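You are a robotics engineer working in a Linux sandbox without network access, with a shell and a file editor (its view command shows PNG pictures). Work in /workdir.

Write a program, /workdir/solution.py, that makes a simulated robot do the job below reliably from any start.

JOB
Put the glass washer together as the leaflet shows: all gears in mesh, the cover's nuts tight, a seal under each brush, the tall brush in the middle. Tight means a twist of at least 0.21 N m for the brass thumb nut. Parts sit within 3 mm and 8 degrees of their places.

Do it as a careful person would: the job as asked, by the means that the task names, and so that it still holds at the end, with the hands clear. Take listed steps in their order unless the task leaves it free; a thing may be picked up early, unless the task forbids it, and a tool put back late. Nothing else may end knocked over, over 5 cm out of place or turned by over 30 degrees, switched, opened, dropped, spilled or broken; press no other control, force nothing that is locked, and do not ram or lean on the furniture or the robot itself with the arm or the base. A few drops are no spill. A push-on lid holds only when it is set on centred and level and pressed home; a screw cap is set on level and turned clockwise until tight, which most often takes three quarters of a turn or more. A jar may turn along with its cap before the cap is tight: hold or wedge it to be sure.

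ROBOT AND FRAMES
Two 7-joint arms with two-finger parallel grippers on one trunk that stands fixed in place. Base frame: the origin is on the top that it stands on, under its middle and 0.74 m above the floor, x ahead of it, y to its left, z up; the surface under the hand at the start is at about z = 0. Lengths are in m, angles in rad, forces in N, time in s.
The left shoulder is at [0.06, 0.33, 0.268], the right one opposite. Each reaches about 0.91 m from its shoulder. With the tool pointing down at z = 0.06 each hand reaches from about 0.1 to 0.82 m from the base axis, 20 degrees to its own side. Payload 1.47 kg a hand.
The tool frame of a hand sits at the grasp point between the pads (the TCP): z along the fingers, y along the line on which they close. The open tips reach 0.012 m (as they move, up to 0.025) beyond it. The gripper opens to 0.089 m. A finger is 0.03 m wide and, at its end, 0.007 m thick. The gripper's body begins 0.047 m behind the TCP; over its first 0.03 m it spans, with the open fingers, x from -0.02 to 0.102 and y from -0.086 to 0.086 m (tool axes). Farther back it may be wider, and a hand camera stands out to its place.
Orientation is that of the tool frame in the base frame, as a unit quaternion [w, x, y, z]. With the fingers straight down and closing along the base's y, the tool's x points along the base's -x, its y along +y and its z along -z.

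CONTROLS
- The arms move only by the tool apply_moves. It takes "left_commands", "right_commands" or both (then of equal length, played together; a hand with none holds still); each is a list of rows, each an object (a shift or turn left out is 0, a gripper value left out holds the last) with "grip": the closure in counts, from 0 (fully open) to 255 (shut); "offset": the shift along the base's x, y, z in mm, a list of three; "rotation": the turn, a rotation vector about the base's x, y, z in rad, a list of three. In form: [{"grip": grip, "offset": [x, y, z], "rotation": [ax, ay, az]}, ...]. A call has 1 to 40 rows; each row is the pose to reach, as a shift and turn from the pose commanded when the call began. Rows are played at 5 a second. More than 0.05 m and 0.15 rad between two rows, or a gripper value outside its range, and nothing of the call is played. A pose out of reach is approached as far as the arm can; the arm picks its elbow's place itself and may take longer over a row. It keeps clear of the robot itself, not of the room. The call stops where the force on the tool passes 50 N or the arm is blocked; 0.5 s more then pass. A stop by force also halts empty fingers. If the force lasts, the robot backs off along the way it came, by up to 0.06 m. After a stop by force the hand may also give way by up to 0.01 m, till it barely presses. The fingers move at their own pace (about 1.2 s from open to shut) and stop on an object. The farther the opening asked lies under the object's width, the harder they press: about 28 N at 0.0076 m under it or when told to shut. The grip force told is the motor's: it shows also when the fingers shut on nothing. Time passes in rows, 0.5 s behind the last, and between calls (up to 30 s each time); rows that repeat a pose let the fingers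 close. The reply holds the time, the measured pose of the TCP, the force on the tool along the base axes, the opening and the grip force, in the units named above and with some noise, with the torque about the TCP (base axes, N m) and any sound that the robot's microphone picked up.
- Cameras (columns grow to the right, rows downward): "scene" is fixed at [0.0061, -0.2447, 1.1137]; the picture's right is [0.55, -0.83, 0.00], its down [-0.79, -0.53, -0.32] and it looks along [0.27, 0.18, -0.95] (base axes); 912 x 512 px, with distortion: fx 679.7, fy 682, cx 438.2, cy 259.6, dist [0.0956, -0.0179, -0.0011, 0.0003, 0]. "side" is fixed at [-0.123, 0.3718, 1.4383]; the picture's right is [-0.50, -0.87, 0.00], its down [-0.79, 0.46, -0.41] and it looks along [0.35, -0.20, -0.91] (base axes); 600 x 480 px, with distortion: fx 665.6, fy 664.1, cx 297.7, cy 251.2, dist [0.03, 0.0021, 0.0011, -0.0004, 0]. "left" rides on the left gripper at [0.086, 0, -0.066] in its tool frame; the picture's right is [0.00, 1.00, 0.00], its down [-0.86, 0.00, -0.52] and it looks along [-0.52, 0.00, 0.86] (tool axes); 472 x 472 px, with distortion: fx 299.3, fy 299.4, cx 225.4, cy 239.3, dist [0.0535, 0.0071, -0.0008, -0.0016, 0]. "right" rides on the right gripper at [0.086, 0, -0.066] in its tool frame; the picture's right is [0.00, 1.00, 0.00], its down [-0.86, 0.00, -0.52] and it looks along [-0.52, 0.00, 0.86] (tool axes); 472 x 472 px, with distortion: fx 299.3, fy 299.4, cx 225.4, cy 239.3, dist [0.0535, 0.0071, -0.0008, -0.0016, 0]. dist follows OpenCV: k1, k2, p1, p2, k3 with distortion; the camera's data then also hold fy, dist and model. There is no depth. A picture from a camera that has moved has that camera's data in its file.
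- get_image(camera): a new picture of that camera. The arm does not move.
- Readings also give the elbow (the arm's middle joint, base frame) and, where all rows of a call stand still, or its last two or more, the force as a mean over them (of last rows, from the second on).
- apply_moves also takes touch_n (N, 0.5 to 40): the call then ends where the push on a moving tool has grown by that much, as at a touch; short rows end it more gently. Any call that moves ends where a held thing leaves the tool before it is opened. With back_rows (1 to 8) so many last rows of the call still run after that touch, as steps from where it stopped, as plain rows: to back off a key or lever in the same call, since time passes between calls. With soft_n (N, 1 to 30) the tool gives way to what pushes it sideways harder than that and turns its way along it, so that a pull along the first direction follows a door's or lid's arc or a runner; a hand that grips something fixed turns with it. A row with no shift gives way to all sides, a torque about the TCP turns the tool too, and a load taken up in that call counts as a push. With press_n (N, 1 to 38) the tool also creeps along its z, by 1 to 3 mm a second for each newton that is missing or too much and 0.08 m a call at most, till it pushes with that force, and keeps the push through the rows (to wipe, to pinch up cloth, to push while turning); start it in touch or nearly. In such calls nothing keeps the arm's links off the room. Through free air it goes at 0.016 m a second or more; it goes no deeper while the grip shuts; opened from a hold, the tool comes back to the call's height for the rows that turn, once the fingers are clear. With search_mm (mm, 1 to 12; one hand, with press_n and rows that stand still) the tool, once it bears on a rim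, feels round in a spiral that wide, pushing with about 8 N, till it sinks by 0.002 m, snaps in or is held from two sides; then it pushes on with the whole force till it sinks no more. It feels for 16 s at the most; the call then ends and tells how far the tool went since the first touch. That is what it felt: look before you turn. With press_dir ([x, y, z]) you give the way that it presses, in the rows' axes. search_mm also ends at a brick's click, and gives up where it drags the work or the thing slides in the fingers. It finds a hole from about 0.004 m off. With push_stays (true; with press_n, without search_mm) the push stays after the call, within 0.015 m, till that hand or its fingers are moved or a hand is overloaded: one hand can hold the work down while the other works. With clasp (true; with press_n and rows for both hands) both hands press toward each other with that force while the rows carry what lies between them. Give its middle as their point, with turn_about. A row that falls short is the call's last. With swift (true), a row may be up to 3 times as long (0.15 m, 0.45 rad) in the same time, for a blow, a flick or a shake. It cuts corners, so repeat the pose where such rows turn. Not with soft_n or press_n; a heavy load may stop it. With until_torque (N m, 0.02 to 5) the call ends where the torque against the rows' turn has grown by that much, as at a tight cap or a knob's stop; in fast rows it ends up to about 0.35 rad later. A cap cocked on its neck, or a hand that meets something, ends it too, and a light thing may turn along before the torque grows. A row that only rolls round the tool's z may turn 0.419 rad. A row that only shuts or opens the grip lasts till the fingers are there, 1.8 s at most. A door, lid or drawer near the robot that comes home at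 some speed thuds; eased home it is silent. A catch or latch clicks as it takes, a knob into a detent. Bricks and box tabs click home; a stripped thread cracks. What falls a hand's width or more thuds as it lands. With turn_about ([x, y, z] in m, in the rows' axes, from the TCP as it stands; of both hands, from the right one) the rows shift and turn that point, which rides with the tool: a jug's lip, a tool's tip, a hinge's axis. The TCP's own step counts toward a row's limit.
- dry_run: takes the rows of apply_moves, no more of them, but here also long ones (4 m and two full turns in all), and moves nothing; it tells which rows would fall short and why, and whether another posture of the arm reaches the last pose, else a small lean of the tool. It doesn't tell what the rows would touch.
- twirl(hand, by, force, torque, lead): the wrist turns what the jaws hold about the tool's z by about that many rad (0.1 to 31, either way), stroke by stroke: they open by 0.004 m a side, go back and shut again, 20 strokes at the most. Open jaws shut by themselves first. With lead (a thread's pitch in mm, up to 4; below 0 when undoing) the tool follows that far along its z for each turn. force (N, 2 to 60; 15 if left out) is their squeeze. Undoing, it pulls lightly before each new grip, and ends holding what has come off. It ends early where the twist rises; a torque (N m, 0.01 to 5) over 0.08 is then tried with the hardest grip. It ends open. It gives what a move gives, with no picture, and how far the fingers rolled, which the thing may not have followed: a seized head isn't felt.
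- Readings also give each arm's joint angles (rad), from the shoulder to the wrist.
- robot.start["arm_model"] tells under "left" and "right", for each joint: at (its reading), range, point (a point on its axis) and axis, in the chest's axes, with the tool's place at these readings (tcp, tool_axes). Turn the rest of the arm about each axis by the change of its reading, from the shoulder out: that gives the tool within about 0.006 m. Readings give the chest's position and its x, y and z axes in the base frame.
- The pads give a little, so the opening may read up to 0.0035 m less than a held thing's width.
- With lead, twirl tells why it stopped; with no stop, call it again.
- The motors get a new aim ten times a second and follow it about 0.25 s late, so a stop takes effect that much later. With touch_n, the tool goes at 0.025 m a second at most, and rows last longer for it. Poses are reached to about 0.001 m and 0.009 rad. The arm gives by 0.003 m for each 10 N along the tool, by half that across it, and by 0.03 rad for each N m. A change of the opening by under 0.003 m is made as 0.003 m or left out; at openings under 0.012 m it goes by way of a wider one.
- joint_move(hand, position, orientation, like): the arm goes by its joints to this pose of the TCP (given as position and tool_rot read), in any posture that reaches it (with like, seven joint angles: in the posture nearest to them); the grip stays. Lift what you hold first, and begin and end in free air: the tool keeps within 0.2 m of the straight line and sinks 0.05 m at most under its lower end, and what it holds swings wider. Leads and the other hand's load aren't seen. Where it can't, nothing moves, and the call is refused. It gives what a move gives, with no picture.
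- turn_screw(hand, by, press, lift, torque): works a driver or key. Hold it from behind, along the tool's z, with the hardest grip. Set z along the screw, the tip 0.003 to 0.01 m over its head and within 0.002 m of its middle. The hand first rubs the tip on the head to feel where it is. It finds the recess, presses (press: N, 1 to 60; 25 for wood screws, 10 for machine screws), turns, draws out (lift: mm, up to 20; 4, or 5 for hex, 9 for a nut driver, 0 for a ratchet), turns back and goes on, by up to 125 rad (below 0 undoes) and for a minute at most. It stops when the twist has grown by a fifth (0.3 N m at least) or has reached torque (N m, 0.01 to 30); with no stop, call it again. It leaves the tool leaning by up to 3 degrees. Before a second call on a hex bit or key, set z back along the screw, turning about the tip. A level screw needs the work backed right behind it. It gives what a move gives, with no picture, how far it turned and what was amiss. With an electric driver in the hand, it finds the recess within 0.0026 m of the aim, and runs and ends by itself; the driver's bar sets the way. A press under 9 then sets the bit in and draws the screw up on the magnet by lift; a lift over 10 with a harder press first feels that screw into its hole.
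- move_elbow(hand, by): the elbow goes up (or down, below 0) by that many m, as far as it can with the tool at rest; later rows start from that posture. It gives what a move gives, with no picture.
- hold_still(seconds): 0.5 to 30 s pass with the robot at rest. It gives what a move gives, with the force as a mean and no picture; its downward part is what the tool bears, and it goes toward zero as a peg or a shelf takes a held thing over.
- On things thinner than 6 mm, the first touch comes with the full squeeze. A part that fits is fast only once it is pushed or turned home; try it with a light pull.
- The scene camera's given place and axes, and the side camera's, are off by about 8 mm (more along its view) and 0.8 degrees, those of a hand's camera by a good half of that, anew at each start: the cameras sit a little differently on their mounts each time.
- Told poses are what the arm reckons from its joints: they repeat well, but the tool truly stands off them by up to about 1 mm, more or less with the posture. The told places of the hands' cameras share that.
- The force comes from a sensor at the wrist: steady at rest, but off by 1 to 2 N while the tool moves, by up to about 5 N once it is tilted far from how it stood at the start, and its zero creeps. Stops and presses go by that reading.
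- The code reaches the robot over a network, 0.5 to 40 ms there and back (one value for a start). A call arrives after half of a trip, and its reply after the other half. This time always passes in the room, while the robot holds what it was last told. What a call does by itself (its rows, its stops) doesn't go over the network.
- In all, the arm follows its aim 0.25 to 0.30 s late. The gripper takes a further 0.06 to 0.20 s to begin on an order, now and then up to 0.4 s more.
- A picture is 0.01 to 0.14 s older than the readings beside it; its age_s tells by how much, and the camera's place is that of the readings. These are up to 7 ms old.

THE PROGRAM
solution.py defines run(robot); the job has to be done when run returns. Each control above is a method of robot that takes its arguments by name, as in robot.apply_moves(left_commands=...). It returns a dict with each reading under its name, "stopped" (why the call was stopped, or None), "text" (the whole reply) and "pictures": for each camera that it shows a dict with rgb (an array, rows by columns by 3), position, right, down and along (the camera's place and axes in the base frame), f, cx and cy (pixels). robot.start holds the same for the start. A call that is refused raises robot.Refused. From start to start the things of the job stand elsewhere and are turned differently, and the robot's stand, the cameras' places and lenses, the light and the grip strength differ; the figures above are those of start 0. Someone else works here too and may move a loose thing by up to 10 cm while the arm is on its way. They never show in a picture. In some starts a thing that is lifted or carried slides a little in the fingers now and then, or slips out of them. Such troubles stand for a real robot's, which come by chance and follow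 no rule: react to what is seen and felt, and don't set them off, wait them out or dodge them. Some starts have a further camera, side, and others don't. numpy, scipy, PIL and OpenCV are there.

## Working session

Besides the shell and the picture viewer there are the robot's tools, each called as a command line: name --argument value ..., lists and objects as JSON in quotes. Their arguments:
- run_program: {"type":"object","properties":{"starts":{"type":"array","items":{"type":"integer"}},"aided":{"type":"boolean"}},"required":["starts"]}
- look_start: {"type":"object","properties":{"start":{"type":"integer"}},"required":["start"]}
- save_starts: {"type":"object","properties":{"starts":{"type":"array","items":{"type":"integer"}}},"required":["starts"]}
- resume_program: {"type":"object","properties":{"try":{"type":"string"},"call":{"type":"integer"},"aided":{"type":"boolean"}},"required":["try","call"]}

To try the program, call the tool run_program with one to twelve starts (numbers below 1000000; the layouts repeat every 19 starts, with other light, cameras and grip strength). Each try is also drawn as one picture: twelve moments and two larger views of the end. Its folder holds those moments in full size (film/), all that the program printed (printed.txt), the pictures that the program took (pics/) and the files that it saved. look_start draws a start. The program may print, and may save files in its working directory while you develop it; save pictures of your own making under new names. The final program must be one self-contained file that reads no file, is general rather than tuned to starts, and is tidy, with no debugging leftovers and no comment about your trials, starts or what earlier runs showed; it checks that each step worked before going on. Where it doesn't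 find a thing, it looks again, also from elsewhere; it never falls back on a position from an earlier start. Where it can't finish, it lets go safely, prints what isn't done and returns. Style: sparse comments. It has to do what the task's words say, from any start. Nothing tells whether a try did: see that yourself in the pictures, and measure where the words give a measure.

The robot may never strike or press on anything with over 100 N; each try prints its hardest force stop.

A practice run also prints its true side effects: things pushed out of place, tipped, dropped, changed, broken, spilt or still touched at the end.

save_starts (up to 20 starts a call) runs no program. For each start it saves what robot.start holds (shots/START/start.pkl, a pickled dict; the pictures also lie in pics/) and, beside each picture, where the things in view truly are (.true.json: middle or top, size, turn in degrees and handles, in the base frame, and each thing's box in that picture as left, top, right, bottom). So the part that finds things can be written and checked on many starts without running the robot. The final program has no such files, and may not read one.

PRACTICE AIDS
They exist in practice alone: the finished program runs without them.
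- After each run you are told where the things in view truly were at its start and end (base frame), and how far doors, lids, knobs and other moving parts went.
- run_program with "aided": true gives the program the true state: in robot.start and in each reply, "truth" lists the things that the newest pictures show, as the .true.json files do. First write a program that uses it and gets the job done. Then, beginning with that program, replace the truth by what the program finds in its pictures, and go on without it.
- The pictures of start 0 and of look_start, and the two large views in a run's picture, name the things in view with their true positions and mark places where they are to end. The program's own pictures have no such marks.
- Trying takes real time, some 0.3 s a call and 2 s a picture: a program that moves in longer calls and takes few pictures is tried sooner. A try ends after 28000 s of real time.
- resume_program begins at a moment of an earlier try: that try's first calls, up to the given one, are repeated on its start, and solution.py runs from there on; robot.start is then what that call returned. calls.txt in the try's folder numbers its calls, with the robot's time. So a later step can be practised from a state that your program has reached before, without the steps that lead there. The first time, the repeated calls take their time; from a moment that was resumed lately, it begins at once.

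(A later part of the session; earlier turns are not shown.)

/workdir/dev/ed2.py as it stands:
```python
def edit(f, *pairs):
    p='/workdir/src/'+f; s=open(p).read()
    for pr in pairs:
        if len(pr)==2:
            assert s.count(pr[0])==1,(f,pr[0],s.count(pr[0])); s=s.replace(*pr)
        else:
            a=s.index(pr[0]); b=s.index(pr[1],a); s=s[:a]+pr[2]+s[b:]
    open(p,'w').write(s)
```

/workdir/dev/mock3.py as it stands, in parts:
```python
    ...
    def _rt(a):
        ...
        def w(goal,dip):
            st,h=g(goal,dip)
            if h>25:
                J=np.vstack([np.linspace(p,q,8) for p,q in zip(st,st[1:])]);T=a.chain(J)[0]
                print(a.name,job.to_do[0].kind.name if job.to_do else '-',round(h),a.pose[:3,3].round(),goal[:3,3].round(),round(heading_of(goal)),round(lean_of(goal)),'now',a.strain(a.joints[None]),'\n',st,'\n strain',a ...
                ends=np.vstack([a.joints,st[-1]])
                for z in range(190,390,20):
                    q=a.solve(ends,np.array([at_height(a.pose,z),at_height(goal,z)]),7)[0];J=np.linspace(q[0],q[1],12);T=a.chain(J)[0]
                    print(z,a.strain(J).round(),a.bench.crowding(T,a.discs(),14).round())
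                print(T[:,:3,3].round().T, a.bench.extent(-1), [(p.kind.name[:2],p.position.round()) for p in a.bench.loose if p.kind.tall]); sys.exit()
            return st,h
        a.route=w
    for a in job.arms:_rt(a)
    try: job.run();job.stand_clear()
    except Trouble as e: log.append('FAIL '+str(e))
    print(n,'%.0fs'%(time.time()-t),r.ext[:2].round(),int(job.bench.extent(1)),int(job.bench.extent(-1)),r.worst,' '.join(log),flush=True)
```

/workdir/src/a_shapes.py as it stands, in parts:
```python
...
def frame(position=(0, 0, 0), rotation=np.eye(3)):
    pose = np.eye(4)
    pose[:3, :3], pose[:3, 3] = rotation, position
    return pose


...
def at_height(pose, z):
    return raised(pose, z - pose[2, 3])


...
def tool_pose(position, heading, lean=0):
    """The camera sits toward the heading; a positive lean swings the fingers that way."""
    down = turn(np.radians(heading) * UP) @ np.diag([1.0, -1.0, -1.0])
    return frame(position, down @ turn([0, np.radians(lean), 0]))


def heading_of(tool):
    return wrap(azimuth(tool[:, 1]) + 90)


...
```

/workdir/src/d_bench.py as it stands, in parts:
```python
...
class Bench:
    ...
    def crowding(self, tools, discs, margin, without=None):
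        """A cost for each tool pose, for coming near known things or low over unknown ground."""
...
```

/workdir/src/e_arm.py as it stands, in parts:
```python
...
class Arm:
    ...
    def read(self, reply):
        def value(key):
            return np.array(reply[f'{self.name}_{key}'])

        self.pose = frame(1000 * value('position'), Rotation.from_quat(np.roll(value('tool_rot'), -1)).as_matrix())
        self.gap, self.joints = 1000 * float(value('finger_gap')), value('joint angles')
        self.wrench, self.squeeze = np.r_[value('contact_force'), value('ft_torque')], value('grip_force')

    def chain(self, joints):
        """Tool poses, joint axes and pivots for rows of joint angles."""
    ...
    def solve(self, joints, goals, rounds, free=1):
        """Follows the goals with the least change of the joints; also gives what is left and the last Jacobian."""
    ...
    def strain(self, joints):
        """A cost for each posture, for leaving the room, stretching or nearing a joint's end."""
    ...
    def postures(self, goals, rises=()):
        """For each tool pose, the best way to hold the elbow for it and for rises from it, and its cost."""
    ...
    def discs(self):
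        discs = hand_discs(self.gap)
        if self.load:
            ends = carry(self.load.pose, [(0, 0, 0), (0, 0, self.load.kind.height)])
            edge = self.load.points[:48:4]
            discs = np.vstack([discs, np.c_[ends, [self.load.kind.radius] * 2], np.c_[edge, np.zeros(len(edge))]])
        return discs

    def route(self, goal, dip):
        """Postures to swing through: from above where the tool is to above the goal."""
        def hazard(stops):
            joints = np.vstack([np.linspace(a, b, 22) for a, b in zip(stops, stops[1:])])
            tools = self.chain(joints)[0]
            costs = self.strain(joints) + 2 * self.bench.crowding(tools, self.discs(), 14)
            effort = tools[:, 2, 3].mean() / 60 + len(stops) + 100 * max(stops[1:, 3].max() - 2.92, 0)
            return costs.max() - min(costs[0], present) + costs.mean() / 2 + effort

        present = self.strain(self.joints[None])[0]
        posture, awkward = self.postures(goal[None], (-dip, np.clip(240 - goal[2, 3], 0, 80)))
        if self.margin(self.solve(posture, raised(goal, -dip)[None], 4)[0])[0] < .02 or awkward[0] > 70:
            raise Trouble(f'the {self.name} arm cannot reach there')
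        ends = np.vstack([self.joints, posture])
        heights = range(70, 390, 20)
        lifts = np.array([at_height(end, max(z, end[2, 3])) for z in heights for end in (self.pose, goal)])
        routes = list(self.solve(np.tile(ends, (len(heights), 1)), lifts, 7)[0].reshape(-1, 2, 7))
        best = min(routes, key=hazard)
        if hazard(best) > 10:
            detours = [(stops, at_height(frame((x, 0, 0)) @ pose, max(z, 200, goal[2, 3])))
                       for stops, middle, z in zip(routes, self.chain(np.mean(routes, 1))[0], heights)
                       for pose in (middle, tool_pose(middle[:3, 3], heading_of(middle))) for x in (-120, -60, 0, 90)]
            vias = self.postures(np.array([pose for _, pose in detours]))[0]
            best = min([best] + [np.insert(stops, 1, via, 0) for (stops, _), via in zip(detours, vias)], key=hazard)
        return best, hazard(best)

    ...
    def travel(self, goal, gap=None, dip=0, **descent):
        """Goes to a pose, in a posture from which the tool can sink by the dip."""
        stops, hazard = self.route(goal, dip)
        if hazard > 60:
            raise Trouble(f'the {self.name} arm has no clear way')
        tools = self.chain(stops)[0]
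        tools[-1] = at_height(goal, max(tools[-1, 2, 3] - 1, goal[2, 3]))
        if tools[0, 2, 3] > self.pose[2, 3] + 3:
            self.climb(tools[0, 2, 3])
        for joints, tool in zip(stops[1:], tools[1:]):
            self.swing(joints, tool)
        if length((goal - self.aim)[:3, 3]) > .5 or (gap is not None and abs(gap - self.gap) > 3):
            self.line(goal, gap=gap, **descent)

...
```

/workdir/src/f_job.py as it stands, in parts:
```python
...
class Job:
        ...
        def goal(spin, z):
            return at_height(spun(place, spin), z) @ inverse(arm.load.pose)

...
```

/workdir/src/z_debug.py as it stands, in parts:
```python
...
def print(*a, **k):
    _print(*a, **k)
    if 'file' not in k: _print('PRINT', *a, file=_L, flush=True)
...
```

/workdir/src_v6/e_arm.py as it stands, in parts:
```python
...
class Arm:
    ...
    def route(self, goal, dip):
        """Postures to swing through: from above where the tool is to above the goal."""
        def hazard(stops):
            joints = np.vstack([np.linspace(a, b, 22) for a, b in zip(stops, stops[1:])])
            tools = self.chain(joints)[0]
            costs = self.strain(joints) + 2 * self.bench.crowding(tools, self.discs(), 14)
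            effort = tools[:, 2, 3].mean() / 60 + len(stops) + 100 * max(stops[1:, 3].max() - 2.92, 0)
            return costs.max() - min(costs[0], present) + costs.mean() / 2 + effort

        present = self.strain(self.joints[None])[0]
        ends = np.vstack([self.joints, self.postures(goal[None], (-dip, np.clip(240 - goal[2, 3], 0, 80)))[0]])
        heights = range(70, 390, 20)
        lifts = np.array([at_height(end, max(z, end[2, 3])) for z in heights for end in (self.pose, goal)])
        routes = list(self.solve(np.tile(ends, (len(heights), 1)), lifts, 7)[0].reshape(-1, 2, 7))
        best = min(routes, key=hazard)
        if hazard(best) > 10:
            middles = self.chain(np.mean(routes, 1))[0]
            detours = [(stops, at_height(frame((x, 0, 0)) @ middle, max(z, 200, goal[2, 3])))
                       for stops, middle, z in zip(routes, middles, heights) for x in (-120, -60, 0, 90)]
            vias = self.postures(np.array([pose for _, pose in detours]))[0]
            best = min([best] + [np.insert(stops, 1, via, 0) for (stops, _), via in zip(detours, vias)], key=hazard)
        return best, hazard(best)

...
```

```bash
cd /workdir/dev; export OMP_NUM_THREADS=1 OPENBLAS_NUM_THREADS=1
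python - <<'E'
from ed2 import *
edit('e_arm.py',("if hazard > 60:","if hazard > 85:"))
s=open('mock2.py').read()
s=s.replace("            return st,h\n","""                ends=np.vstack([a.joints,st[-1]])
                for z in (190,210):
                    q=a.solve(ends,np.array([at_height(a.pose,z),at_height(goal,z)]),7)[0];m=a.chain(q.mean(0)[None])[0][0]
                    for x in (-120,-60,0,90):
                      for p in (m,tool_pose(m[:3,3],heading_of(m))):
                        P=at_height(frame((x,0,0))@p,max(z,200));v=a.postures(P[None])[0][0]
                        J=np.vstack([np.linspace(q[0],v,8),np.linspace(v,q[1],8)]);T=a.chain(J)[0]
                        print(z,x,v,a.strain(J).round().astype(int),a.bench.crowding(T,a.discs(),14).round().astype(int))
                sys.exit()
            return st,h
""")
open('mock3.py','w').write(s)
E
timeout 500 python mock3.py 7 2>&1 | tail -22 | sed 's/ \+/ /g'
```

```text
right gear 61 [ 171. -398. 149.] [429. 92. 189.] -10 -30 now [0.] 
 [[-0.28 -0.8 0.01 2.62 -0.14 1.82 -0.28]
 [-0.91 0.74 1.49 1.66 -0.44 1.78 0.76]
 [ 0.67 0.61 0. 1.15 0.39 1.73 0.85]] 
 strain [ 0. 0. 0. 5. 23. 48. 15. 0. 0. 0. 0. 0. 0. 0. 0. 0.] crowd [0. 0. 0. 0. 0. 0. 0. 0. 0. 0. 5. 0. 2. 0. 0. 0.] z [250. 263. 260. 242. 221. 207. 215. 250. 250. 227. 210. 199. 197. 204. 221. 250.]
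190 -120 [ 0.28 -0.43 -0. 2.52 0.16 1.48 0.32] [ 0 0 0 0 0 0 0 0 0 0 0 51 52 51 6 0] [4 3 2 0 0 0 0 0 0 0 0 0 0 0 0 0]
190 -120 [ 0.44 -0.87 0. 2.81 0. 1.21 0.53] [ 0 0 0 0 0 0 0 0 0 0 0 3 59 74 36 0] [4 3 0 0 0 0 0 0 0 0 0 0 0 0 0 0]
190 -60 [ 0.24 -0.22 0. 2.34 0.14 1.46 0.28] [ 0 0 0 0 0 0 0 0 0 3 43 42 57 35 0 0] [4 3 0 0 0 0 0 0 0 0 0 0 0 0 0 0]
190 -60 [ 0.35 -0.62 0. 2.67 0. 1.09 0.44] [ 0 0 0 0 0 0 0 0 0 0 0 22 65 50 19 0] [4 3 0 0 0 0 0 0 0 0 0 0 0 0 0 0]
190 0 [-1.36 -0.39 1.44 2.12 0.41 1.57 -0.04] [ 0 0 0 0 0 0 0 0 0 52 116 146 135 97 22 0] [4 1 0 0 0 0 0 0 0 0 0 0 0 0 0 0]
190 0 [ 0.29 -0.39 -0. 2.51 0. 1.02 0.38] [ 0 0 0 0 0 0 0 0 0 0 0 48 42 47 2 0] [4 2 0 0 0 0 0 0 0 0 0 0 0 0 0 0]
190 90 [-0.83 0.57 1.23 1.77 -0.31 1.59 0.6 ] [ 0 0 0 0 0 32 18 0 0 0 0 0 0 0 0 0] [ 4 2 1 2 0 4 0 0 0 3 66 49 6 18 3 0]
190 90 [ 0.23 -0.09 -0. 2.23 0. 1.01 0.32] [ 0 0 0 0 0 0 0 0 0 27 33 55 47 18 0 0] [4 1 0 0 0 0 4 0 0 0 3 1 0 0 0 0]
210 -120 [ 0.28 -0.45 0. 2.5 0.16 1.51 0.32] [ 0 0 0 0 0 0 0 0 0 0 18 63 74 64 26 0] [2 1 0 0 0 0 0 0 0 0 0 0 0 0 0 0]
210 -120 [ 0.45 -0.88 0. 2.78 0. 1.24 0.53] [ 0 0 0 0 0 0 0 0 0 0 0 17 84 95 51 0] [2 1 0 0 0 0 0 0 0 0 0 0 0 0 0 0]
210 -60 [ 0.24 -0.24 -0. 2.32 0.14 1.48 0.28] [ 0 0 0 0 0 0 0 0 0 7 56 63 66 52 11 0] [2 0 0 0 0 0 0 0 0 0 0 0 0 0 0 0]
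210 -60 [ 0.36 -0.63 -0. 2.65 0. 1.12 0.44] [ 0 0 0 0 0 0 0 0 0 0 0 45 80 63 37 0] [2 1 0 0 0 0 0 0 0 0 0 0 0 0 0 0]
210 0 [-1.36 -0.45 1.4 2.1 0.45 1.62 -0.09] [ 0 0 0 0 0 0 0 0 0 73 147 166 167 121 46 0] [2 0 0 0 0 0 0 0 0 0 0 0 0 0 0 0]
210 0 [ 0.29 -0.41 -0. 2.49 0. 1.06 0.38] [ 0 0 0 0 0 0 0 0 0 0 9 62 64 60 22 0] [2 0 0 0 0 0 0 0 0 0 0 0 0 0 0 0]
210 90 [-0.89 0.66 1.35 1.75 -0.39 1.64 0.68] [ 0 0 0 0 0 30 2 0 0 0 0 0 0 0 0 0] [ 2 0 0 1 0 3 0 0 0 1 49 31 6 5 0 0]
210 90 [ 0.08 -0.11 0.15 2.21 0.02 1.04 0.31] [ 0 0 0 0 0 0 0 0 0 40 49 66 64 37 1 0] [2 0 0 0 0 0 2 0 0 0 0 0 0 0 0 0]
```

```bash
cd /workdir/dev; export OMP_NUM_THREADS=1 OPENBLAS_NUM_THREADS=1
python - <<'E'
from ed2 import *
edit('e_arm.py',("""            detours = [(stops, at_height(frame((x, 0, 0)) @ pose, max(z, 200, goal[2, 3])))
                       for stops, middle, z in zip(routes, self.chain(np.mean(routes, 1))[0], heights)
                       for pose in (middle, tool_pose(middle[:3, 3], heading_of(middle))) for x in (-120, -60, 0, 90)]
""","""            detours = [(stops, at_height(frame((x, 0, 0)) @ middle, max(z, 200, goal[2, 3])))
                       for stops, middle, z in zip(routes, self.chain(np.mean(routes, 1))[0], heights)
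                       for x in (-120, -60, 0, 90)]
"""))
E
(timeout 560 python mock.py 7 8 9 > /tmp/m1.txt 2>&1 &  timeout 560 python mock.py 4 10 13 > /tmp/m2.txt 2>&1; wait); cat /tmp/m1.txt /tmp/m2.txt | sed 's/array//g; s/ \+/ /g' | cut -c1-260; python build.py; cd ..; rm -rf src_v7; cp -r src src_v7
```

```text
7 28s [482. 550.] 691 557 (121, 'r', '-', ([ 430., -330., 215.]), ([ 0.9, -0.5, -0.8, 2.4, -0.4, 1.1, -2.4])) !14v !61v !14v st130..-130 rNU(514,-257)h-50/0:10 st130..0 rSE(448,-343)h57/15:18 !16v
8 24s [483. 556.] 643 613 (50, 'r', '-', ([ 345., -187., 215.]), ([ 0.7, -0.5, -0.2, 2.6, -0.1, 1.1, -2.1])) st130..-130 st130..-130 rSE(425,-395)h58/15:18 !18v
9 24s [564. 499.] 734 495 (9, 'r', 'tall brush', ([331., -84., 361.]), ([ 0.4, -0.7, 0.2, 2.4, 0.4, 1.1, -0.6])) st130..-130 rNU(466,-204)h-125/0:12 st10..-130 rSE(397,-288)h60/15:20 !18v
4 25s [486. 557.] 593 663 (1, 'r', 'cover', ([ 379., -108., 212.]), ([ 0.6, -0. , -0. , 2.1, -0. , 1.4, -0. ])) st130..-130 st130..-130 rSE(336,-456)h54/15:19 !16v
10 25s [538. 548.] 686 551 (5, 'r', 'nut', ([147., 30., 189.]), ([ 1.3, -0.3, 0. , 2.5, 0. , 1. , 0.2])) rPI(279,-326)h-23/0:18 st90..-130 st130..-130 rSE(348,-344)h58/15:25 !18v
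13 26s [576. 509.] 751 507 (12, 'l', 'short brush', ([237., 464., 313.]), ([-1.2, -1. , 0.3, 2.5, 0.3, 1.6, 0.1])) rPI(272,-279)h-20/0:16 st130..-130 rNU(408,-207)h-50/0:10 st130..-130 rSE(342,-293)h57/15:28 !21v !17v !21v
1716 lines
```

run_program --starts '[124,125,126,127,128,129,130,131,132,133,134,135]'

```text
start 124: the program ran to its end; ended at 1026 s after 678 calls; force stops 0; side effects: none; picture: runs/027_start124/film.png
truly, at the start (base frame, m): glass washer base middle [0.243, 0.067, 0.044], turned 21.0 degrees; gear cover middle [0.366, 0.371, 0.016], turned -90.0 degrees; orange drive pinion middle [0.279, -0.326, 0.013], turned -91.0 degrees; white brush gear middle [0.192, -0.139, 0.048], turned -91.0 degrees; shaft seal middle [0.352, -0.124, 0.01], turned -91.0 degrees; short brush middle [0.221, 0.499, 0.06], turned 98.0 degrees; white brush gear middle [0.19, -0.232, 0.048], turned -91.0 degrees; shaft seal middle [0.351, -0.179, 0.01], turned -91.0 degrees; short brush middle [0.206, 0.371, 0.06], turned -90.0 degrees; white brush gear middle [0.189, -0.325, 0.048], turned -91.0 degrees; shaft seal middle [0.35, -0.234, 0.01], turned -91.0 degrees; short brush middle [0.206, 0.279, 0.06], turned -90.0 degrees; white brush gear middle [0.282, -0.14, 0.048], turned -91.0 degrees; shaft seal middle [0.35, -0.289, 0.01], turned -91.0 degrees; short brush middle [0.422, -0.135, 0.06], turned -91.0 degrees; white brush gear middle [0.28, -0.233, 0.048], turned -91.0 degrees
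truly, at the end (base frame, m): glass washer base middle [0.243, 0.067, 0.044], turned 21.0 degrees; gear cover middle [0.244, 0.066, 0.079], turned -159.0 degrees; short brush middle [0.266, 0.12, 0.138], turned -1.0 degrees; short brush middle [0.19, 0.091, 0.138], turned 169.0 degrees; shaft seal middle [0.243, 0.067, 0.094], turned -67.0 degrees; short brush middle [0.296, 0.043, 0.138], turned -129.0 degrees; short brush middle [0.218, 0.013, 0.138], turned 174.0 degrees; white brush gear middle [0.243, 0.066, 0.093], turned -33.0 degrees; tall brush middle [0.242, 0.066, 0.174], turned -44.0 degrees; brass thumb nut middle [0.147, 0.03, 0.081], turned 17.0 degrees; brass thumb nut middle [0.339, 0.103, 0.081], turned 7.0 degrees; washer cover tray middle [0.306, 0.371, 0.015], turned -90.0 degrees; glass washer leaflet middle [0.595, 0.367, 0.133], turned -89.0 degrees; blue t-shirt middle [0.428, -0.507, 0.049], its own corners (two of the hem, then the upper outer ends) [[0.546, -0.51, 0.007], [0.403, -0.521, 0.006], [0.544, -0.442, 0.006], [0.501, -0.57, 0.006]], the middle of its top edge [0.291, -0.484, 0.009], 12% lying open; washer gear tray middle [0.305, -0.233, 0.015], turned -91.0 degrees; laundry basket middle [0.425, -0.504, 0.04], turned -90.0 degrees
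Setback: the nut slipped out of the hand
Setback: the seal slipped out of the hand
Setback: stopped in row 4 (right hand): the arm was blocked (forearm on something outside); the commanded pose is now the measured one
sim 1026 s, real 2481 s, cpu 62 s

start 125: the program ran to its end; ended at 991 s after 651 calls; force stops 0; side effects: none; picture: runs/027_start125/film.png
truly, at the start (base frame, m): glass washer base middle [0.366, 0.013, 0.044], turned -90.0 degrees; gear cover middle [0.398, 0.358, 0.016], turned -81.0 degrees; orange drive pinion middle [0.327, -0.375, 0.013], turned -89.0 degrees; white brush gear middle [0.232, -0.191, 0.048], turned -89.0 degrees; shaft seal middle [0.392, -0.17, 0.01], turned -89.0 degrees; short brush middle [0.204, 0.398, 0.06], turned -157.0 degrees; white brush gear middle [0.235, -0.284, 0.048], turned -89.0 degrees; shaft seal middle [0.393, -0.225, 0.01], turned -89.0 degrees; short brush middle [0.24, 0.333, 0.06], turned -81.0 degrees; white brush gear middle [0.221, -0.476, 0.043], turned 134.0 degrees; shaft seal middle [0.394, -0.28, 0.01], turned -89.0 degrees; short brush middle [0.255, 0.242, 0.06], turned -81.0 degrees; white brush gear middle [0.322, -0.189, 0.048], turned -89.0 degrees; shaft seal middle [0.396, -0.335, 0.01], turned -89.0 degrees; short brush middle [0.462, -0.178, 0.06], turned -89.0 degrees; white brush gear middle [0.325, -0.282, 0.048], turned -89.0 degrees
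truly, at the end (base frame, m): glass washer base middle [0.366, 0.012, 0.044], turned -90.0 degrees; gear cover middle [0.367, 0.012, 0.079], turned -90.0 degrees; shaft seal middle [0.325, -0.029, 0.078], turned 35.0 degrees; short brush middle [0.407, 0.054, 0.138], turned 23.0 degrees; white brush gear middle [0.366, 0.013, 0.093], turned -13.0 degrees; shaft seal middle [0.408, 0.054, 0.078], turned -24.0 degrees; short brush middle [0.325, 0.054, 0.138], turned -171.0 degrees; white brush gear middle [0.407, -0.028, 0.093], turned 149.0 degrees; shaft seal middle [0.366, 0.013, 0.094], turned -27.0 degrees; short brush middle [0.407, -0.028, 0.138], turned 159.0 degrees; shaft seal middle [0.408, -0.028, 0.078], turned -21.0 degrees; short brush middle [0.325, -0.029, 0.138], turned -149.0 degrees; white brush gear middle [0.407, 0.054, 0.093], turned -34.0 degrees; shaft seal middle [0.325, 0.054, 0.078], turned -60.0 degrees; tall brush middle [0.366, 0.013, 0.174], turned 32.0 degrees; brass thumb nut middle [0.366, -0.091, 0.081], turned 179.0 degrees
Setback: the fingers missed the nut
Setback: the hand met something at the seal
sim 992 s, real 2378 s, cpu 56 s

start 126: the program ran to its end; ended at 921 s after 604 calls; force stops 0; side effects: none; picture: runs/027_start126/film.png
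truly, at the start (base frame, m): glass washer base middle [0.31, 0.113, 0.044], turned 169.0 degrees; gear cover middle [0.386, 0.416, 0.016], turned -90.0 degrees; orange drive pinion middle [0.313, -0.281, 0.013], turned -90.0 degrees; white brush gear middle [0.224, -0.094, 0.048], turned -90.0 degrees; shaft seal middle [0.385, -0.078, 0.01], turned -90.0 degrees; short brush middle [0.144, 0.493, 0.055], turned -10.0 degrees; white brush gear middle [0.224, -0.187, 0.048], turned -90.0 degrees; shaft seal middle [0.384, -0.133, 0.01], turned -90.0 degrees; short brush middle [0.226, 0.415, 0.06], turned -90.0 degrees; white brush gear middle [0.229, -0.373, 0.043], turned 47.0 degrees; shaft seal middle [0.384, -0.188, 0.01], turned -90.0 degrees; short brush middle [0.226, 0.323, 0.06], turned -90.0 degrees; white brush gear middle [0.314, -0.095, 0.048], turned -90.0 degrees; shaft seal middle [0.383, -0.243, 0.01], turned -90.0 degrees; short brush middle [0.455, -0.089, 0.06], turned -90.0 degrees; white brush gear middle [0.314, -0.188, 0.048], turned -90.0 degrees
truly, at the end (base frame, m): glass washer base middle [0.31, 0.113, 0.044], turned 169.0 degrees; gear cover middle [0.311, 0.112, 0.079], turned 169.0 degrees; orange drive pinion middle [0.214, 0.09, 0.058], turned -174.0 degrees; white brush gear middle [0.278, 0.161, 0.093], turned -71.0 degrees; shaft seal middle [0.358, 0.145, 0.078], turned 138.0 degrees; short brush middle [0.278, 0.161, 0.138], turned -112.0 degrees; white brush gear middle [0.342, 0.065, 0.093], turned -71.0 degrees; shaft seal middle [0.343, 0.065, 0.078], turned -94.0 degrees; short brush middle [0.358, 0.145, 0.138], turned 139.0 degrees; white brush gear middle [0.262, 0.081, 0.093], turned 83.0 degrees; shaft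 seal middle [0.31, 0.113, 0.094], turned -70.0 degrees; short brush middle [0.261, 0.081, 0.138], turned -131.0 degrees; white brush gear middle [0.358, 0.145, 0.093], turned -71.0 degrees; shaft seal middle [0.262, 0.081, 0.078], turned -45.0 degrees; short brush middle [0.342, 0.065, 0.138], turned -162.0 degrees; white brush gear middle [0.31, 0.112, 0.093], turned -59.0 degrees
sim 921 s, real 2322 s, cpu 52 s

start 127: the program ran to its end; ended at 1051 s after 666 calls; force stops 0; side effects: none; picture: runs/027_start127/film.png
truly, at the start (base frame, m): glass washer base middle [0.248, 0.125, 0.044], turned 14.0 degrees; gear cover middle [0.357, 0.43, 0.016], turned -87.0 degrees; orange drive pinion middle [0.272, -0.279, 0.013], turned -88.0 degrees; white brush gear middle [0.174, -0.097, 0.048], turned -88.0 degrees; shaft seal middle [0.333, -0.073, 0.01], turned -88.0 degrees; short brush middle [0.154, 0.506, 0.06], turned -110.0 degrees; white brush gear middle [0.178, -0.19, 0.048], turned -88.0 degrees; shaft seal middle [0.336, -0.128, 0.01], turned -88.0 degrees; short brush middle [0.197, 0.421, 0.06], turned -87.0 degrees; white brush gear middle [0.182, -0.283, 0.048], turned -88.0 degrees; shaft seal middle [0.338, -0.183, 0.01], turned -88.0 degrees; short brush middle [0.202, 0.329, 0.06], turned -87.0 degrees; white brush gear middle [0.264, -0.093, 0.048], turned -88.0 degrees; shaft seal middle [0.34, -0.238, 0.01], turned -88.0 degrees; short brush middle [0.403, -0.08, 0.06], turned -88.0 degrees; white brush gear middle [0.268, -0.186, 0.048], turned -88.0 degrees
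truly, at the end (base frame, m): glass washer base middle [0.248, 0.125, 0.044], turned 14.0 degrees; gear cover middle [0.248, 0.125, 0.079], turned -166.0 degrees; orange drive pinion middle [0.324, 0.187, 0.058], turned 111.0 degrees; white brush gear middle [0.218, 0.075, 0.093], turned -40.0 degrees; shaft seal middle [0.218, 0.076, 0.078], turned 170.0 degrees; short brush middle [0.277, 0.176, 0.138], turned 114.0 degrees; white brush gear middle [0.248, 0.125, 0.093], turned -39.0 degrees; shaft seal middle [0.198, 0.156, 0.078], turned 1.0 degrees; short brush middle [0.198, 0.155, 0.138], turned -163.0 degrees; white brush gear middle [0.277, 0.175, 0.093], turned 26.0 degrees; shaft seal middle [0.248, 0.126, 0.094], turned -40.0 degrees; short brush middle [0.298, 0.096, 0.138], turned -133.0 degrees; white brush gear middle [0.297, 0.096, 0.093], turned -70.0 degrees; shaft seal middle [0.278, 0.176, 0.078], turned -19.0 degrees; short brush middle [0.218, 0.075, 0.138], turned -163.0 degrees; white brush gear middle [0.198, 0.155, 0.093], turned -39.0 degrees
Setback: the nut does not go on
sim 1051 s, real 2541 s, cpu 57 s

start 128: the program ran to its end; ended at 888 s after 601 calls; force stops 0; side effects: none; picture: runs/027_start128/film.png
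truly, at the start (base frame, m): glass washer base middle [0.293, 0.147, 0.044], turned -91.0 degrees; gear cover middle [0.366, 0.478, 0.016], turned -90.0 degrees; orange drive pinion middle [0.28, -0.234, 0.013], turned -90.0 degrees; white brush gear middle [0.19, -0.048, 0.048], turned -90.0 degrees; shaft seal middle [0.35, -0.031, 0.01], turned -90.0 degrees; white brush gear middle [0.19, -0.141, 0.048], turned -90.0 degrees; shaft seal middle [0.35, -0.086, 0.01], turned -90.0 degrees; short brush middle [0.206, 0.478, 0.06], turned -90.0 degrees; white brush gear middle [0.19, -0.234, 0.048], turned -90.0 degrees; shaft seal middle [0.35, -0.141, 0.01], turned -90.0 degrees; short brush middle [0.206, 0.386, 0.06], turned -90.0 degrees; white brush gear middle [0.28, -0.048, 0.048], turned -90.0 degrees; shaft seal middle [0.35, -0.196, 0.01], turned -90.0 degrees; short brush middle [0.42, -0.041, 0.06], turned -90.0 degrees; white brush gear middle [0.28, -0.141, 0.048], turned -90.0 degrees; shaft seal middle [0.35, -0.251, 0.01], turned -90.0 degrees
truly, at the end (base frame, m): glass washer base middle [0.293, 0.147, 0.044], turned -91.0 degrees; gear cover middle [0.294, 0.147, 0.079], turned -92.0 degrees; orange drive pinion middle [0.331, 0.057, 0.058], turned 7.0 degrees; white brush gear middle [0.251, 0.107, 0.093], turned -92.0 degrees; shaft seal middle [0.253, 0.19, 0.078], turned 56.0 degrees; short brush middle [0.335, 0.187, 0.138], turned 109.0 degrees; white brush gear middle [0.335, 0.187, 0.093], turned -55.0 degrees; shaft seal middle [0.335, 0.187, 0.078], turned -90.0 degrees; short brush middle [0.253, 0.189, 0.138], turned -121.0 degrees; white brush gear middle [0.333, 0.105, 0.093], turned -55.0 degrees; shaft seal middle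 [0.293, 0.148, 0.094], turned -60.0 degrees; short brush middle [0.251, 0.108, 0.138], turned 178.0 degrees; white brush gear middle [0.253, 0.189, 0.093], turned -90.0 degrees; shaft seal middle [0.333, 0.105, 0.078], turned -23.0 degrees; short brush middle [0.332, 0.105, 0.138], turned -121.0 degrees; white brush gear middle [0.293, 0.147, 0.093], turned -50.0 degrees
sim 888 s, real 2207 s, cpu 53 s

start 129: the program ran to its end; ended at 1004 s after 658 calls; force stops 0; side effects: none; picture: runs/027_start129/film.png
truly, at the start (base frame, m): glass washer base middle [0.233, 0.019, 0.044], turned -176.0 degrees; gear cover middle [0.36, 0.308, 0.016], turned -95.0 degrees; orange drive pinion middle [0.29, -0.371, 0.013], turned -86.0 degrees; white brush gear middle [0.189, -0.191, 0.048], turned -86.0 degrees; shaft seal middle [0.347, -0.163, 0.01], turned -86.0 degrees; short brush middle [0.165, 0.419, 0.06], turned 84.0 degrees; white brush gear middle [0.195, -0.284, 0.048], turned -86.0 degrees; shaft seal middle [0.351, -0.218, 0.01], turned -86.0 degrees; short brush middle [0.201, 0.322, 0.06], turned -95.0 degrees; white brush gear middle [0.138, -0.483, 0.043], turned -62.0 degrees; shaft seal middle [0.354, -0.273, 0.01], turned -86.0 degrees; short brush middle [0.193, 0.23, 0.06], turned -95.0 degrees; white brush gear middle [0.278, -0.185, 0.048], turned -86.0 degrees; shaft seal middle [0.358, -0.328, 0.01], turned -86.0 degrees; short brush middle [0.418, -0.169, 0.06], turned -86.0 degrees; white brush gear middle [0.284, -0.278, 0.048], turned -86.0 degrees
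truly, at the end (base frame, m): glass washer base middle [0.233, 0.019, 0.044], turned -176.0 degrees; gear cover middle [0.233, 0.018, 0.079], turned -176.0 degrees; orange drive pinion middle [0.147, -0.028, 0.058], turned -70.0 degrees; white brush gear middle [0.271, 0.063, 0.093], turned -57.0 degrees; shaft seal middle [0.272, 0.063, 0.078], turned 38.0 degrees; short brush middle [0.271, 0.063, 0.138], turned -2.0 degrees; white brush gear middle [0.233, 0.018, 0.093], turned -42.0 degrees; shaft seal middle [0.277, -0.019, 0.078], turned -9.0 degrees; short brush middle [0.189, 0.057, 0.138], turned -151.0 degrees; white brush gear middle [0.195, -0.025, 0.093], turned -113.0 degrees; shaft seal middle [0.233, 0.019, 0.094], turned -20.0 degrees; short brush middle [0.276, -0.019, 0.138], turned -121.0 degrees; white brush gear middle [0.189, 0.057, 0.093], turned -56.0 degrees; shaft seal middle [0.195, -0.025, 0.078], turned -24.0 degrees; short brush middle [0.195, -0.025, 0.138], turned -172.0 degrees; white brush gear middle [0.277, -0.02, 0.093], turned 2.0 degrees
Setback: the pinion is not where it was seen
Setback: stopped in row 4 (right hand): the arm was blocked (forearm on something outside); the commanded pose is now the measured one
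sim 1004 s, real 2356 s, cpu 69 s

start 130: the program ran to its end; ended at 877 s after 600 calls; force stops 0; side effects: none; picture: runs/027_start130/film.png
truly, at the start (base frame, m): glass washer base middle [0.34, -0.074, 0.044], turned -95.0 degrees; gear cover middle [0.415, 0.219, 0.016], turned -90.0 degrees; orange drive pinion middle [0.33, -0.484, 0.013], turned -90.0 degrees; white brush gear middle [0.24, -0.298, 0.048], turned -90.0 degrees; shaft seal middle [0.4, -0.281, 0.01], turned -90.0 degrees; short brush middle [0.09, 0.207, 0.055], turned 55.0 degrees; white brush gear middle [0.24, -0.391, 0.048], turned -90.0 degrees; shaft seal middle [0.4, -0.336, 0.01], turned -90.0 degrees; short brush middle [0.283, 0.283, 0.06], turned 93.0 degrees; white brush gear middle [0.221, -0.585, 0.043], turned -95.0 degrees; shaft seal middle [0.4, -0.391, 0.01], turned -90.0 degrees; short brush middle [0.255, 0.127, 0.06], turned -90.0 degrees; white brush gear middle [0.33, -0.298, 0.048], turned -90.0 degrees; shaft seal middle [0.4, -0.446, 0.01], turned -90.0 degrees; short brush middle [0.47, -0.291, 0.06], turned -90.0 degrees; white brush gear middle [0.33, -0.391, 0.048], turned -90.0 degrees
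truly, at the end (base frame, m): glass washer base middle [0.34, -0.074, 0.044], turned -95.0 degrees; gear cover middle [0.341, -0.075, 0.079], turned -95.0 degrees; orange drive pinion middle [0.373, -0.167, 0.058], turned 2.0 degrees; white brush gear middle [0.296, -0.112, 0.093], turned -28.0 degrees; shaft seal middle [0.303, -0.03, 0.078], turned 163.0 degrees; short brush middle [0.385, -0.037, 0.138], turned -29.0 degrees; shaft seal middle [0.385, -0.037, 0.078], turned -36.0 degrees; short brush middle [0.303, -0.029, 0.138], turned 28.0 degrees; white brush gear middle [0.377, -0.119, 0.093], turned -85.0 degrees; shaft seal middle [0.34, -0.074, 0.094], turned -32.0 degrees; short brush middle [0.296, -0.111, 0.138], turned -95.0 degrees; white brush gear middle [0.303, -0.03, 0.093], turned -31.0 degrees; shaft seal middle [0.378, -0.119, 0.078], turned -97.0 degrees; short brush middle [0.377, -0.119, 0.138], turned -65.0 degrees; white brush gear middle [0.34, -0.075, 0.093], turned -28.0 degrees; shaft seal middle [0.296, -0.111, 0.078], turned -97.0 degrees
sim 877 s, real 2164 s, cpu 50 s

start 131: the program ran to its end; ended at 943 s after 639 calls; force stops 0; side effects: none; picture: runs/027_start131/film.png
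truly, at the start (base frame, m): glass washer base middle [0.283, 0.009, 0.044], turned 154.0 degrees; gear cover middle [0.399, 0.32, 0.016], turned -91.0 degrees; orange drive pinion middle [0.33, -0.384, 0.013], turned -90.0 degrees; white brush gear middle [0.24, -0.198, 0.048], turned -90.0 degrees; shaft seal middle [0.4, -0.181, 0.01], turned -90.0 degrees; short brush middle [0.205, 0.422, 0.06], turned 23.0 degrees; white brush gear middle [0.24, -0.291, 0.048], turned -90.0 degrees; shaft seal middle [0.4, -0.236, 0.01], turned -90.0 degrees; short brush middle [0.239, 0.322, 0.06], turned -91.0 degrees; white brush gear middle [0.246, -0.482, 0.043], turned -124.0 degrees; shaft seal middle [0.4, -0.291, 0.01], turned -90.0 degrees; short brush middle [0.238, 0.23, 0.06], turned -91.0 degrees; white brush gear middle [0.33, -0.198, 0.048], turned -90.0 degrees; shaft seal middle [0.4, -0.346, 0.01], turned -90.0 degrees; short brush middle [0.47, -0.191, 0.06], turned -90.0 degrees; white brush gear middle [0.33, -0.291, 0.048], turned -90.0 degrees
truly, at the end (base frame, m): glass washer base middle [0.283, 0.009, 0.044], turned 154.0 degrees; gear cover middle [0.283, 0.009, 0.079], turned 154.0 degrees; orange drive pinion middle [0.185, 0.013, 0.058], turned -99.0 degrees; white brush gear middle [0.338, 0.028, 0.093], turned -26.0 degrees; shaft seal middle [0.338, 0.028, 0.078], turned 159.0 degrees; short brush middle [0.265, 0.065, 0.138], turned -64.0 degrees; white brush gear middle [0.283, 0.009, 0.093], turned -14.0 degrees; shaft seal middle [0.302, -0.045, 0.078], turned -32.0 degrees; short brush middle [0.338, 0.028, 0.138], turned 153.0 degrees; white brush gear middle [0.228, -0.009, 0.093], turned -81.0 degrees; shaft seal middle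 [0.283, 0.009, 0.094], turned -21.0 degrees; short brush middle [0.228, -0.009, 0.138], turned -147.0 degrees; white brush gear middle [0.265, 0.065, 0.093], turned -56.0 degrees; shaft seal middle [0.228, -0.009, 0.078], turned -44.0 degrees; short brush middle [0.301, -0.046, 0.138], turned -176.0 degrees; white brush gear middle [0.302, -0.046, 0.093], turned -27.0 degrees
Setback: the seal slipped out of the hand
sim 943 s, real 2270 s, cpu 51 s

start 132: the program ran to its end; ended at 1379 s after 781 calls; force stops 0; side effects: none; picture: runs/027_start132/film.png
truly, at the start (base frame, m): glass washer base middle [0.359, 0.131, 0.044], turned 175.0 degrees; gear cover middle [0.39, 0.458, 0.016], turned -81.0 degrees; orange drive pinion middle [0.356, -0.276, 0.013], turned -88.0 degrees; white brush gear middle [0.258, -0.094, 0.048], turned -88.0 degrees; shaft seal middle [0.418, -0.071, 0.01], turned -88.0 degrees; white brush gear middle [0.262, -0.187, 0.048], turned -88.0 degrees; shaft seal middle [0.42, -0.125, 0.01], turned -88.0 degrees; short brush middle [0.233, 0.432, 0.06], turned -81.0 degrees; white brush gear middle [0.266, -0.28, 0.048], turned -88.0 degrees; shaft seal middle [0.422, -0.18, 0.01], turned -88.0 degrees; short brush middle [0.248, 0.341, 0.06], turned -81.0 degrees; white brush gear middle [0.348, -0.09, 0.048], turned -88.0 degrees; shaft seal middle [0.424, -0.235, 0.01], turned -88.0 degrees; short brush middle [0.488, -0.078, 0.06], turned -88.0 degrees; white brush gear middle [0.352, -0.183, 0.048], turned -88.0 degrees; shaft seal middle [0.426, -0.29, 0.01], turned -88.0 degrees
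truly, at the end (base frame, m): glass washer base middle [0.359, 0.131, 0.044], turned 175.0 degrees; gear cover middle [0.36, 0.13, 0.079], turned 175.0 degrees; orange drive pinion middle [0.267, 0.099, 0.058], turned -123.0 degrees; white brush gear middle [0.404, 0.168, 0.093], turned -95.0 degrees; shaft seal middle [0.418, -0.071, 0.01], turned -88.0 degrees; white brush gear middle [0.36, 0.131, 0.093], turned -53.0 degrees; shaft seal middle [0.42, -0.125, 0.01], turned -88.0 degrees; short brush middle [0.233, 0.432, 0.06], turned -81.0 degrees; white brush gear middle [0.314, 0.094, 0.093], turned -31.0 degrees; shaft seal middle [0.422, -0.18, 0.01], turned -88.0 degrees; short brush middle [0.248, 0.341, 0.06], turned -81.0 degrees; white brush gear middle [0.323, 0.176, 0.093], turned -65.0 degrees; shaft seal middle [0.424, -0.235, 0.01], turned -88.0 degrees; short brush middle [0.488, -0.078, 0.06], turned -88.0 degrees; white brush gear middle [0.397, 0.086, 0.093], turned -65.0 degrees; shaft seal middle [0.426, -0.29, 0.01], turned -88.0 degrees
Setback: the nut slipped out of the hand
Setback: the left arm has no clear way
Setback: no nut stands ready
Setback: the left arm has no clear way
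Setback: no nut stands ready
Setback: no nut stands ready
Setback: the fingers missed the nut
Setback: the left arm has no clear way
Setback: no nut stands ready
Not done: nut, seal, seal, seal, seal, seal, short brush, short brush, short brush, short brush, tall brush
sim 1379 s, real 2357 s, cpu 541 s

start 133: the program ran to its end; ended at 969 s after 680 calls; force stops 0; side effects: none; picture: runs/027_start133/film.png
truly, at the start (base frame, m): glass washer base middle [0.28, 0.054, 0.044], turned 173.0 degrees; gear cover middle [0.386, 0.338, 0.016], turned -85.0 degrees; orange drive pinion middle [0.319, -0.383, 0.013], turned -92.0 degrees; white brush gear middle [0.234, -0.194, 0.048], turned -92.0 degrees; shaft seal middle [0.394, -0.182, 0.01], turned -92.0 degrees; short brush middle [0.219, 0.416, 0.06], turned -85.0 degrees; white brush gear middle [0.232, -0.287, 0.048], turned -92.0 degrees; shaft seal middle [0.393, -0.237, 0.01], turned -92.0 degrees; short brush middle [0.227, 0.324, 0.06], turned -85.0 degrees; white brush gear middle [0.229, -0.38, 0.048], turned -92.0 degrees; shaft seal middle [0.392, -0.292, 0.01], turned -92.0 degrees; short brush middle [0.235, 0.233, 0.06], turned -85.0 degrees; white brush gear middle [0.324, -0.197, 0.048], turned -92.0 degrees; shaft seal middle [0.39, -0.347, 0.01], turned -92.0 degrees; short brush middle [0.464, -0.194, 0.06], turned -92.0 degrees; white brush gear middle [0.322, -0.29, 0.048], turned -92.0 degrees
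truly, at the end (base frame, m): glass washer base middle [0.28, 0.054, 0.044], turned 173.0 degrees; gear cover middle [0.281, 0.053, 0.079], turned 173.0 degrees; orange drive pinion middle [0.187, 0.024, 0.058], turned -77.0 degrees; white brush gear middle [0.244, 0.1, 0.093], turned -36.0 degrees; shaft seal middle [0.327, 0.09, 0.078], turned 143.0 degrees; short brush middle [0.244, 0.1, 0.138], turned -152.0 degrees; white brush gear middle [0.281, 0.054, 0.093], turned -21.0 degrees; shaft seal middle [0.317, 0.008, 0.078], turned -13.0 degrees; short brush middle [0.326, 0.09, 0.138], turned 178.0 degrees; white brush gear middle [0.235, 0.018, 0.093], turned -35.0 degrees; shaft seal middle [0.281, 0.054, 0.094], turned -35.0 degrees; short brush middle [0.235, 0.018, 0.138], turned -148.0 degrees; white brush gear middle [0.326, 0.09, 0.093], turned -65.0 degrees; shaft seal middle [0.235, 0.019, 0.078], turned -41.0 degrees; short brush middle [0.317, 0.008, 0.138], turned -159.0 degrees; white brush gear middle [0.316, 0.008, 0.093], turned -38.0 degrees
Setback: the seal does not go home
sim 969 s, real 2503 s, cpu 51 s

start 134: the program ran to its end; ended at 886 s after 604 calls; force stops 0; side effects: none; picture: runs/027_start134/film.png
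truly, at the start (base frame, m): glass washer base middle [0.307, 0.024, 0.044], turned 163.0 degrees; gear cover middle [0.418, 0.332, 0.016], turned -89.0 degrees; orange drive pinion middle [0.337, -0.367, 0.013], turned -84.0 degrees; white brush gear middle [0.228, -0.192, 0.048], turned -84.0 degrees; shaft seal middle [0.386, -0.158, 0.01], turned -84.0 degrees; short brush middle [0.256, 0.42, 0.06], turned -89.0 degrees; white brush gear middle [0.238, -0.284, 0.048], turned -84.0 degrees; shaft seal middle [0.392, -0.213, 0.01], turned -84.0 degrees; short brush middle [0.258, 0.328, 0.06], turned -89.0 degrees; white brush gear middle [0.165, -0.435, 0.043], turned -6.0 degrees; shaft seal middle [0.397, -0.268, 0.01], turned -84.0 degrees; short brush middle [0.261, 0.236, 0.06], turned -89.0 degrees; white brush gear middle [0.318, -0.182, 0.048], turned -84.0 degrees; shaft seal middle [0.403, -0.322, 0.01], turned -84.0 degrees; short brush middle [0.457, -0.161, 0.06], turned -84.0 degrees; white brush gear middle [0.328, -0.275, 0.048], turned -84.0 degrees
truly, at the end (base frame, m): glass washer base middle [0.306, 0.024, 0.044], turned 163.0 degrees; gear cover middle [0.307, 0.023, 0.079], turned 163.0 degrees; orange drive pinion middle [0.209, 0.011, 0.058], turned -99.0 degrees; white brush gear middle [0.357, 0.051, 0.093], turned -76.0 degrees; shaft seal middle [0.358, 0.052, 0.078], turned 139.0 degrees; short brush middle [0.279, 0.076, 0.138], turned -166.0 degrees; white brush gear middle [0.307, 0.024, 0.093], turned -36.0 degrees; shaft seal middle [0.334, -0.027, 0.078], turned -26.0 degrees; short brush middle [0.357, 0.051, 0.138], turned -106.0 degrees; white brush gear middle [0.256, -0.003, 0.093], turned 50.0 degrees; shaft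 seal middle [0.307, 0.024, 0.094], turned -40.0 degrees; short brush middle [0.256, -0.003, 0.138], turned -105.0 degrees; white brush gear middle [0.279, 0.075, 0.093], turned -46.0 degrees; shaft seal middle [0.256, -0.003, 0.078], turned -41.0 degrees; short brush middle [0.334, -0.027, 0.138], turned -131.0 degrees; white brush gear middle [0.334, -0.027, 0.093], turned -40.0 degrees
sim 886 s, real 2180 s, cpu 50 s

start 135: the program ran to its end; ended at 1029 s after 762 calls; force stops 0; side effects: none; picture: runs/027_start135/film.png
truly, at the start (base frame, m): glass washer base middle [0.273, 0.015, 0.044], turned 5.0 degrees; gear cover middle [0.409, 0.307, 0.016], turned -90.0 degrees; orange drive pinion middle [0.342, -0.374, 0.013], turned -87.0 degrees; white brush gear middle [0.242, -0.193, 0.048], turned -87.0 degrees; shaft seal middle [0.401, -0.167, 0.01], turned -87.0 degrees; short brush middle [0.209, 0.431, 0.06], turned 123.0 degrees; white brush gear middle [0.247, -0.286, 0.048], turned -87.0 degrees; shaft seal middle [0.404, -0.222, 0.01], turned -87.0 degrees; short brush middle [0.249, 0.307, 0.06], turned -90.0 degrees; white brush gear middle [0.203, -0.474, 0.043], turned -127.0 degrees; shaft seal middle [0.407, -0.277, 0.01], turned -87.0 degrees; short brush middle [0.249, 0.215, 0.06], turned -90.0 degrees; white brush gear middle [0.332, -0.188, 0.048], turned -87.0 degrees; shaft seal middle [0.41, -0.332, 0.01], turned -87.0 degrees; short brush middle [0.471, -0.173, 0.06], turned -87.0 degrees; white brush gear middle [0.337, -0.281, 0.048], turned -87.0 degrees
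truly, at the end (base frame, m): glass washer base middle [0.273, 0.015, 0.044], turned 5.0 degrees; gear cover middle [0.274, 0.014, 0.079], turned -175.0 degrees; orange drive pinion middle [0.359, 0.063, 0.058], turned 105.0 degrees; white brush gear middle [0.236, -0.029, 0.093], turned -21.0 degrees; shaft seal middle [0.236, -0.029, 0.078], turned 156.0 degrees; short brush middle [0.31, 0.059, 0.138], turned 8.0 degrees; white brush gear middle [0.273, 0.015, 0.093], turned -13.0 degrees; shaft seal middle [0.229, 0.053, 0.078], turned -9.0 degrees; short brush middle [0.229, 0.053, 0.138], turned -145.0 degrees; white brush gear middle [0.31, 0.059, 0.093], turned -80.0 degrees; shaft seal middle [0.274, 0.015, 0.094], turned -12.0 degrees; short brush middle [0.317, -0.022, 0.138], turned -115.0 degrees; white brush gear middle [0.317, -0.022, 0.093], turned -84.0 degrees; shaft seal middle [0.311, 0.059, 0.078], turned -58.0 degrees; short brush middle [0.236, -0.029, 0.138], turned -52.0 degrees; white brush gear middle [0.229, 0.053, 0.093], turned -20.0 degrees
Setback: the nut does not get tight
Setback: the seal does not go home
Setback: the seal does not go home
sim 1029 s, real 2692 s, cpu 56 s
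```

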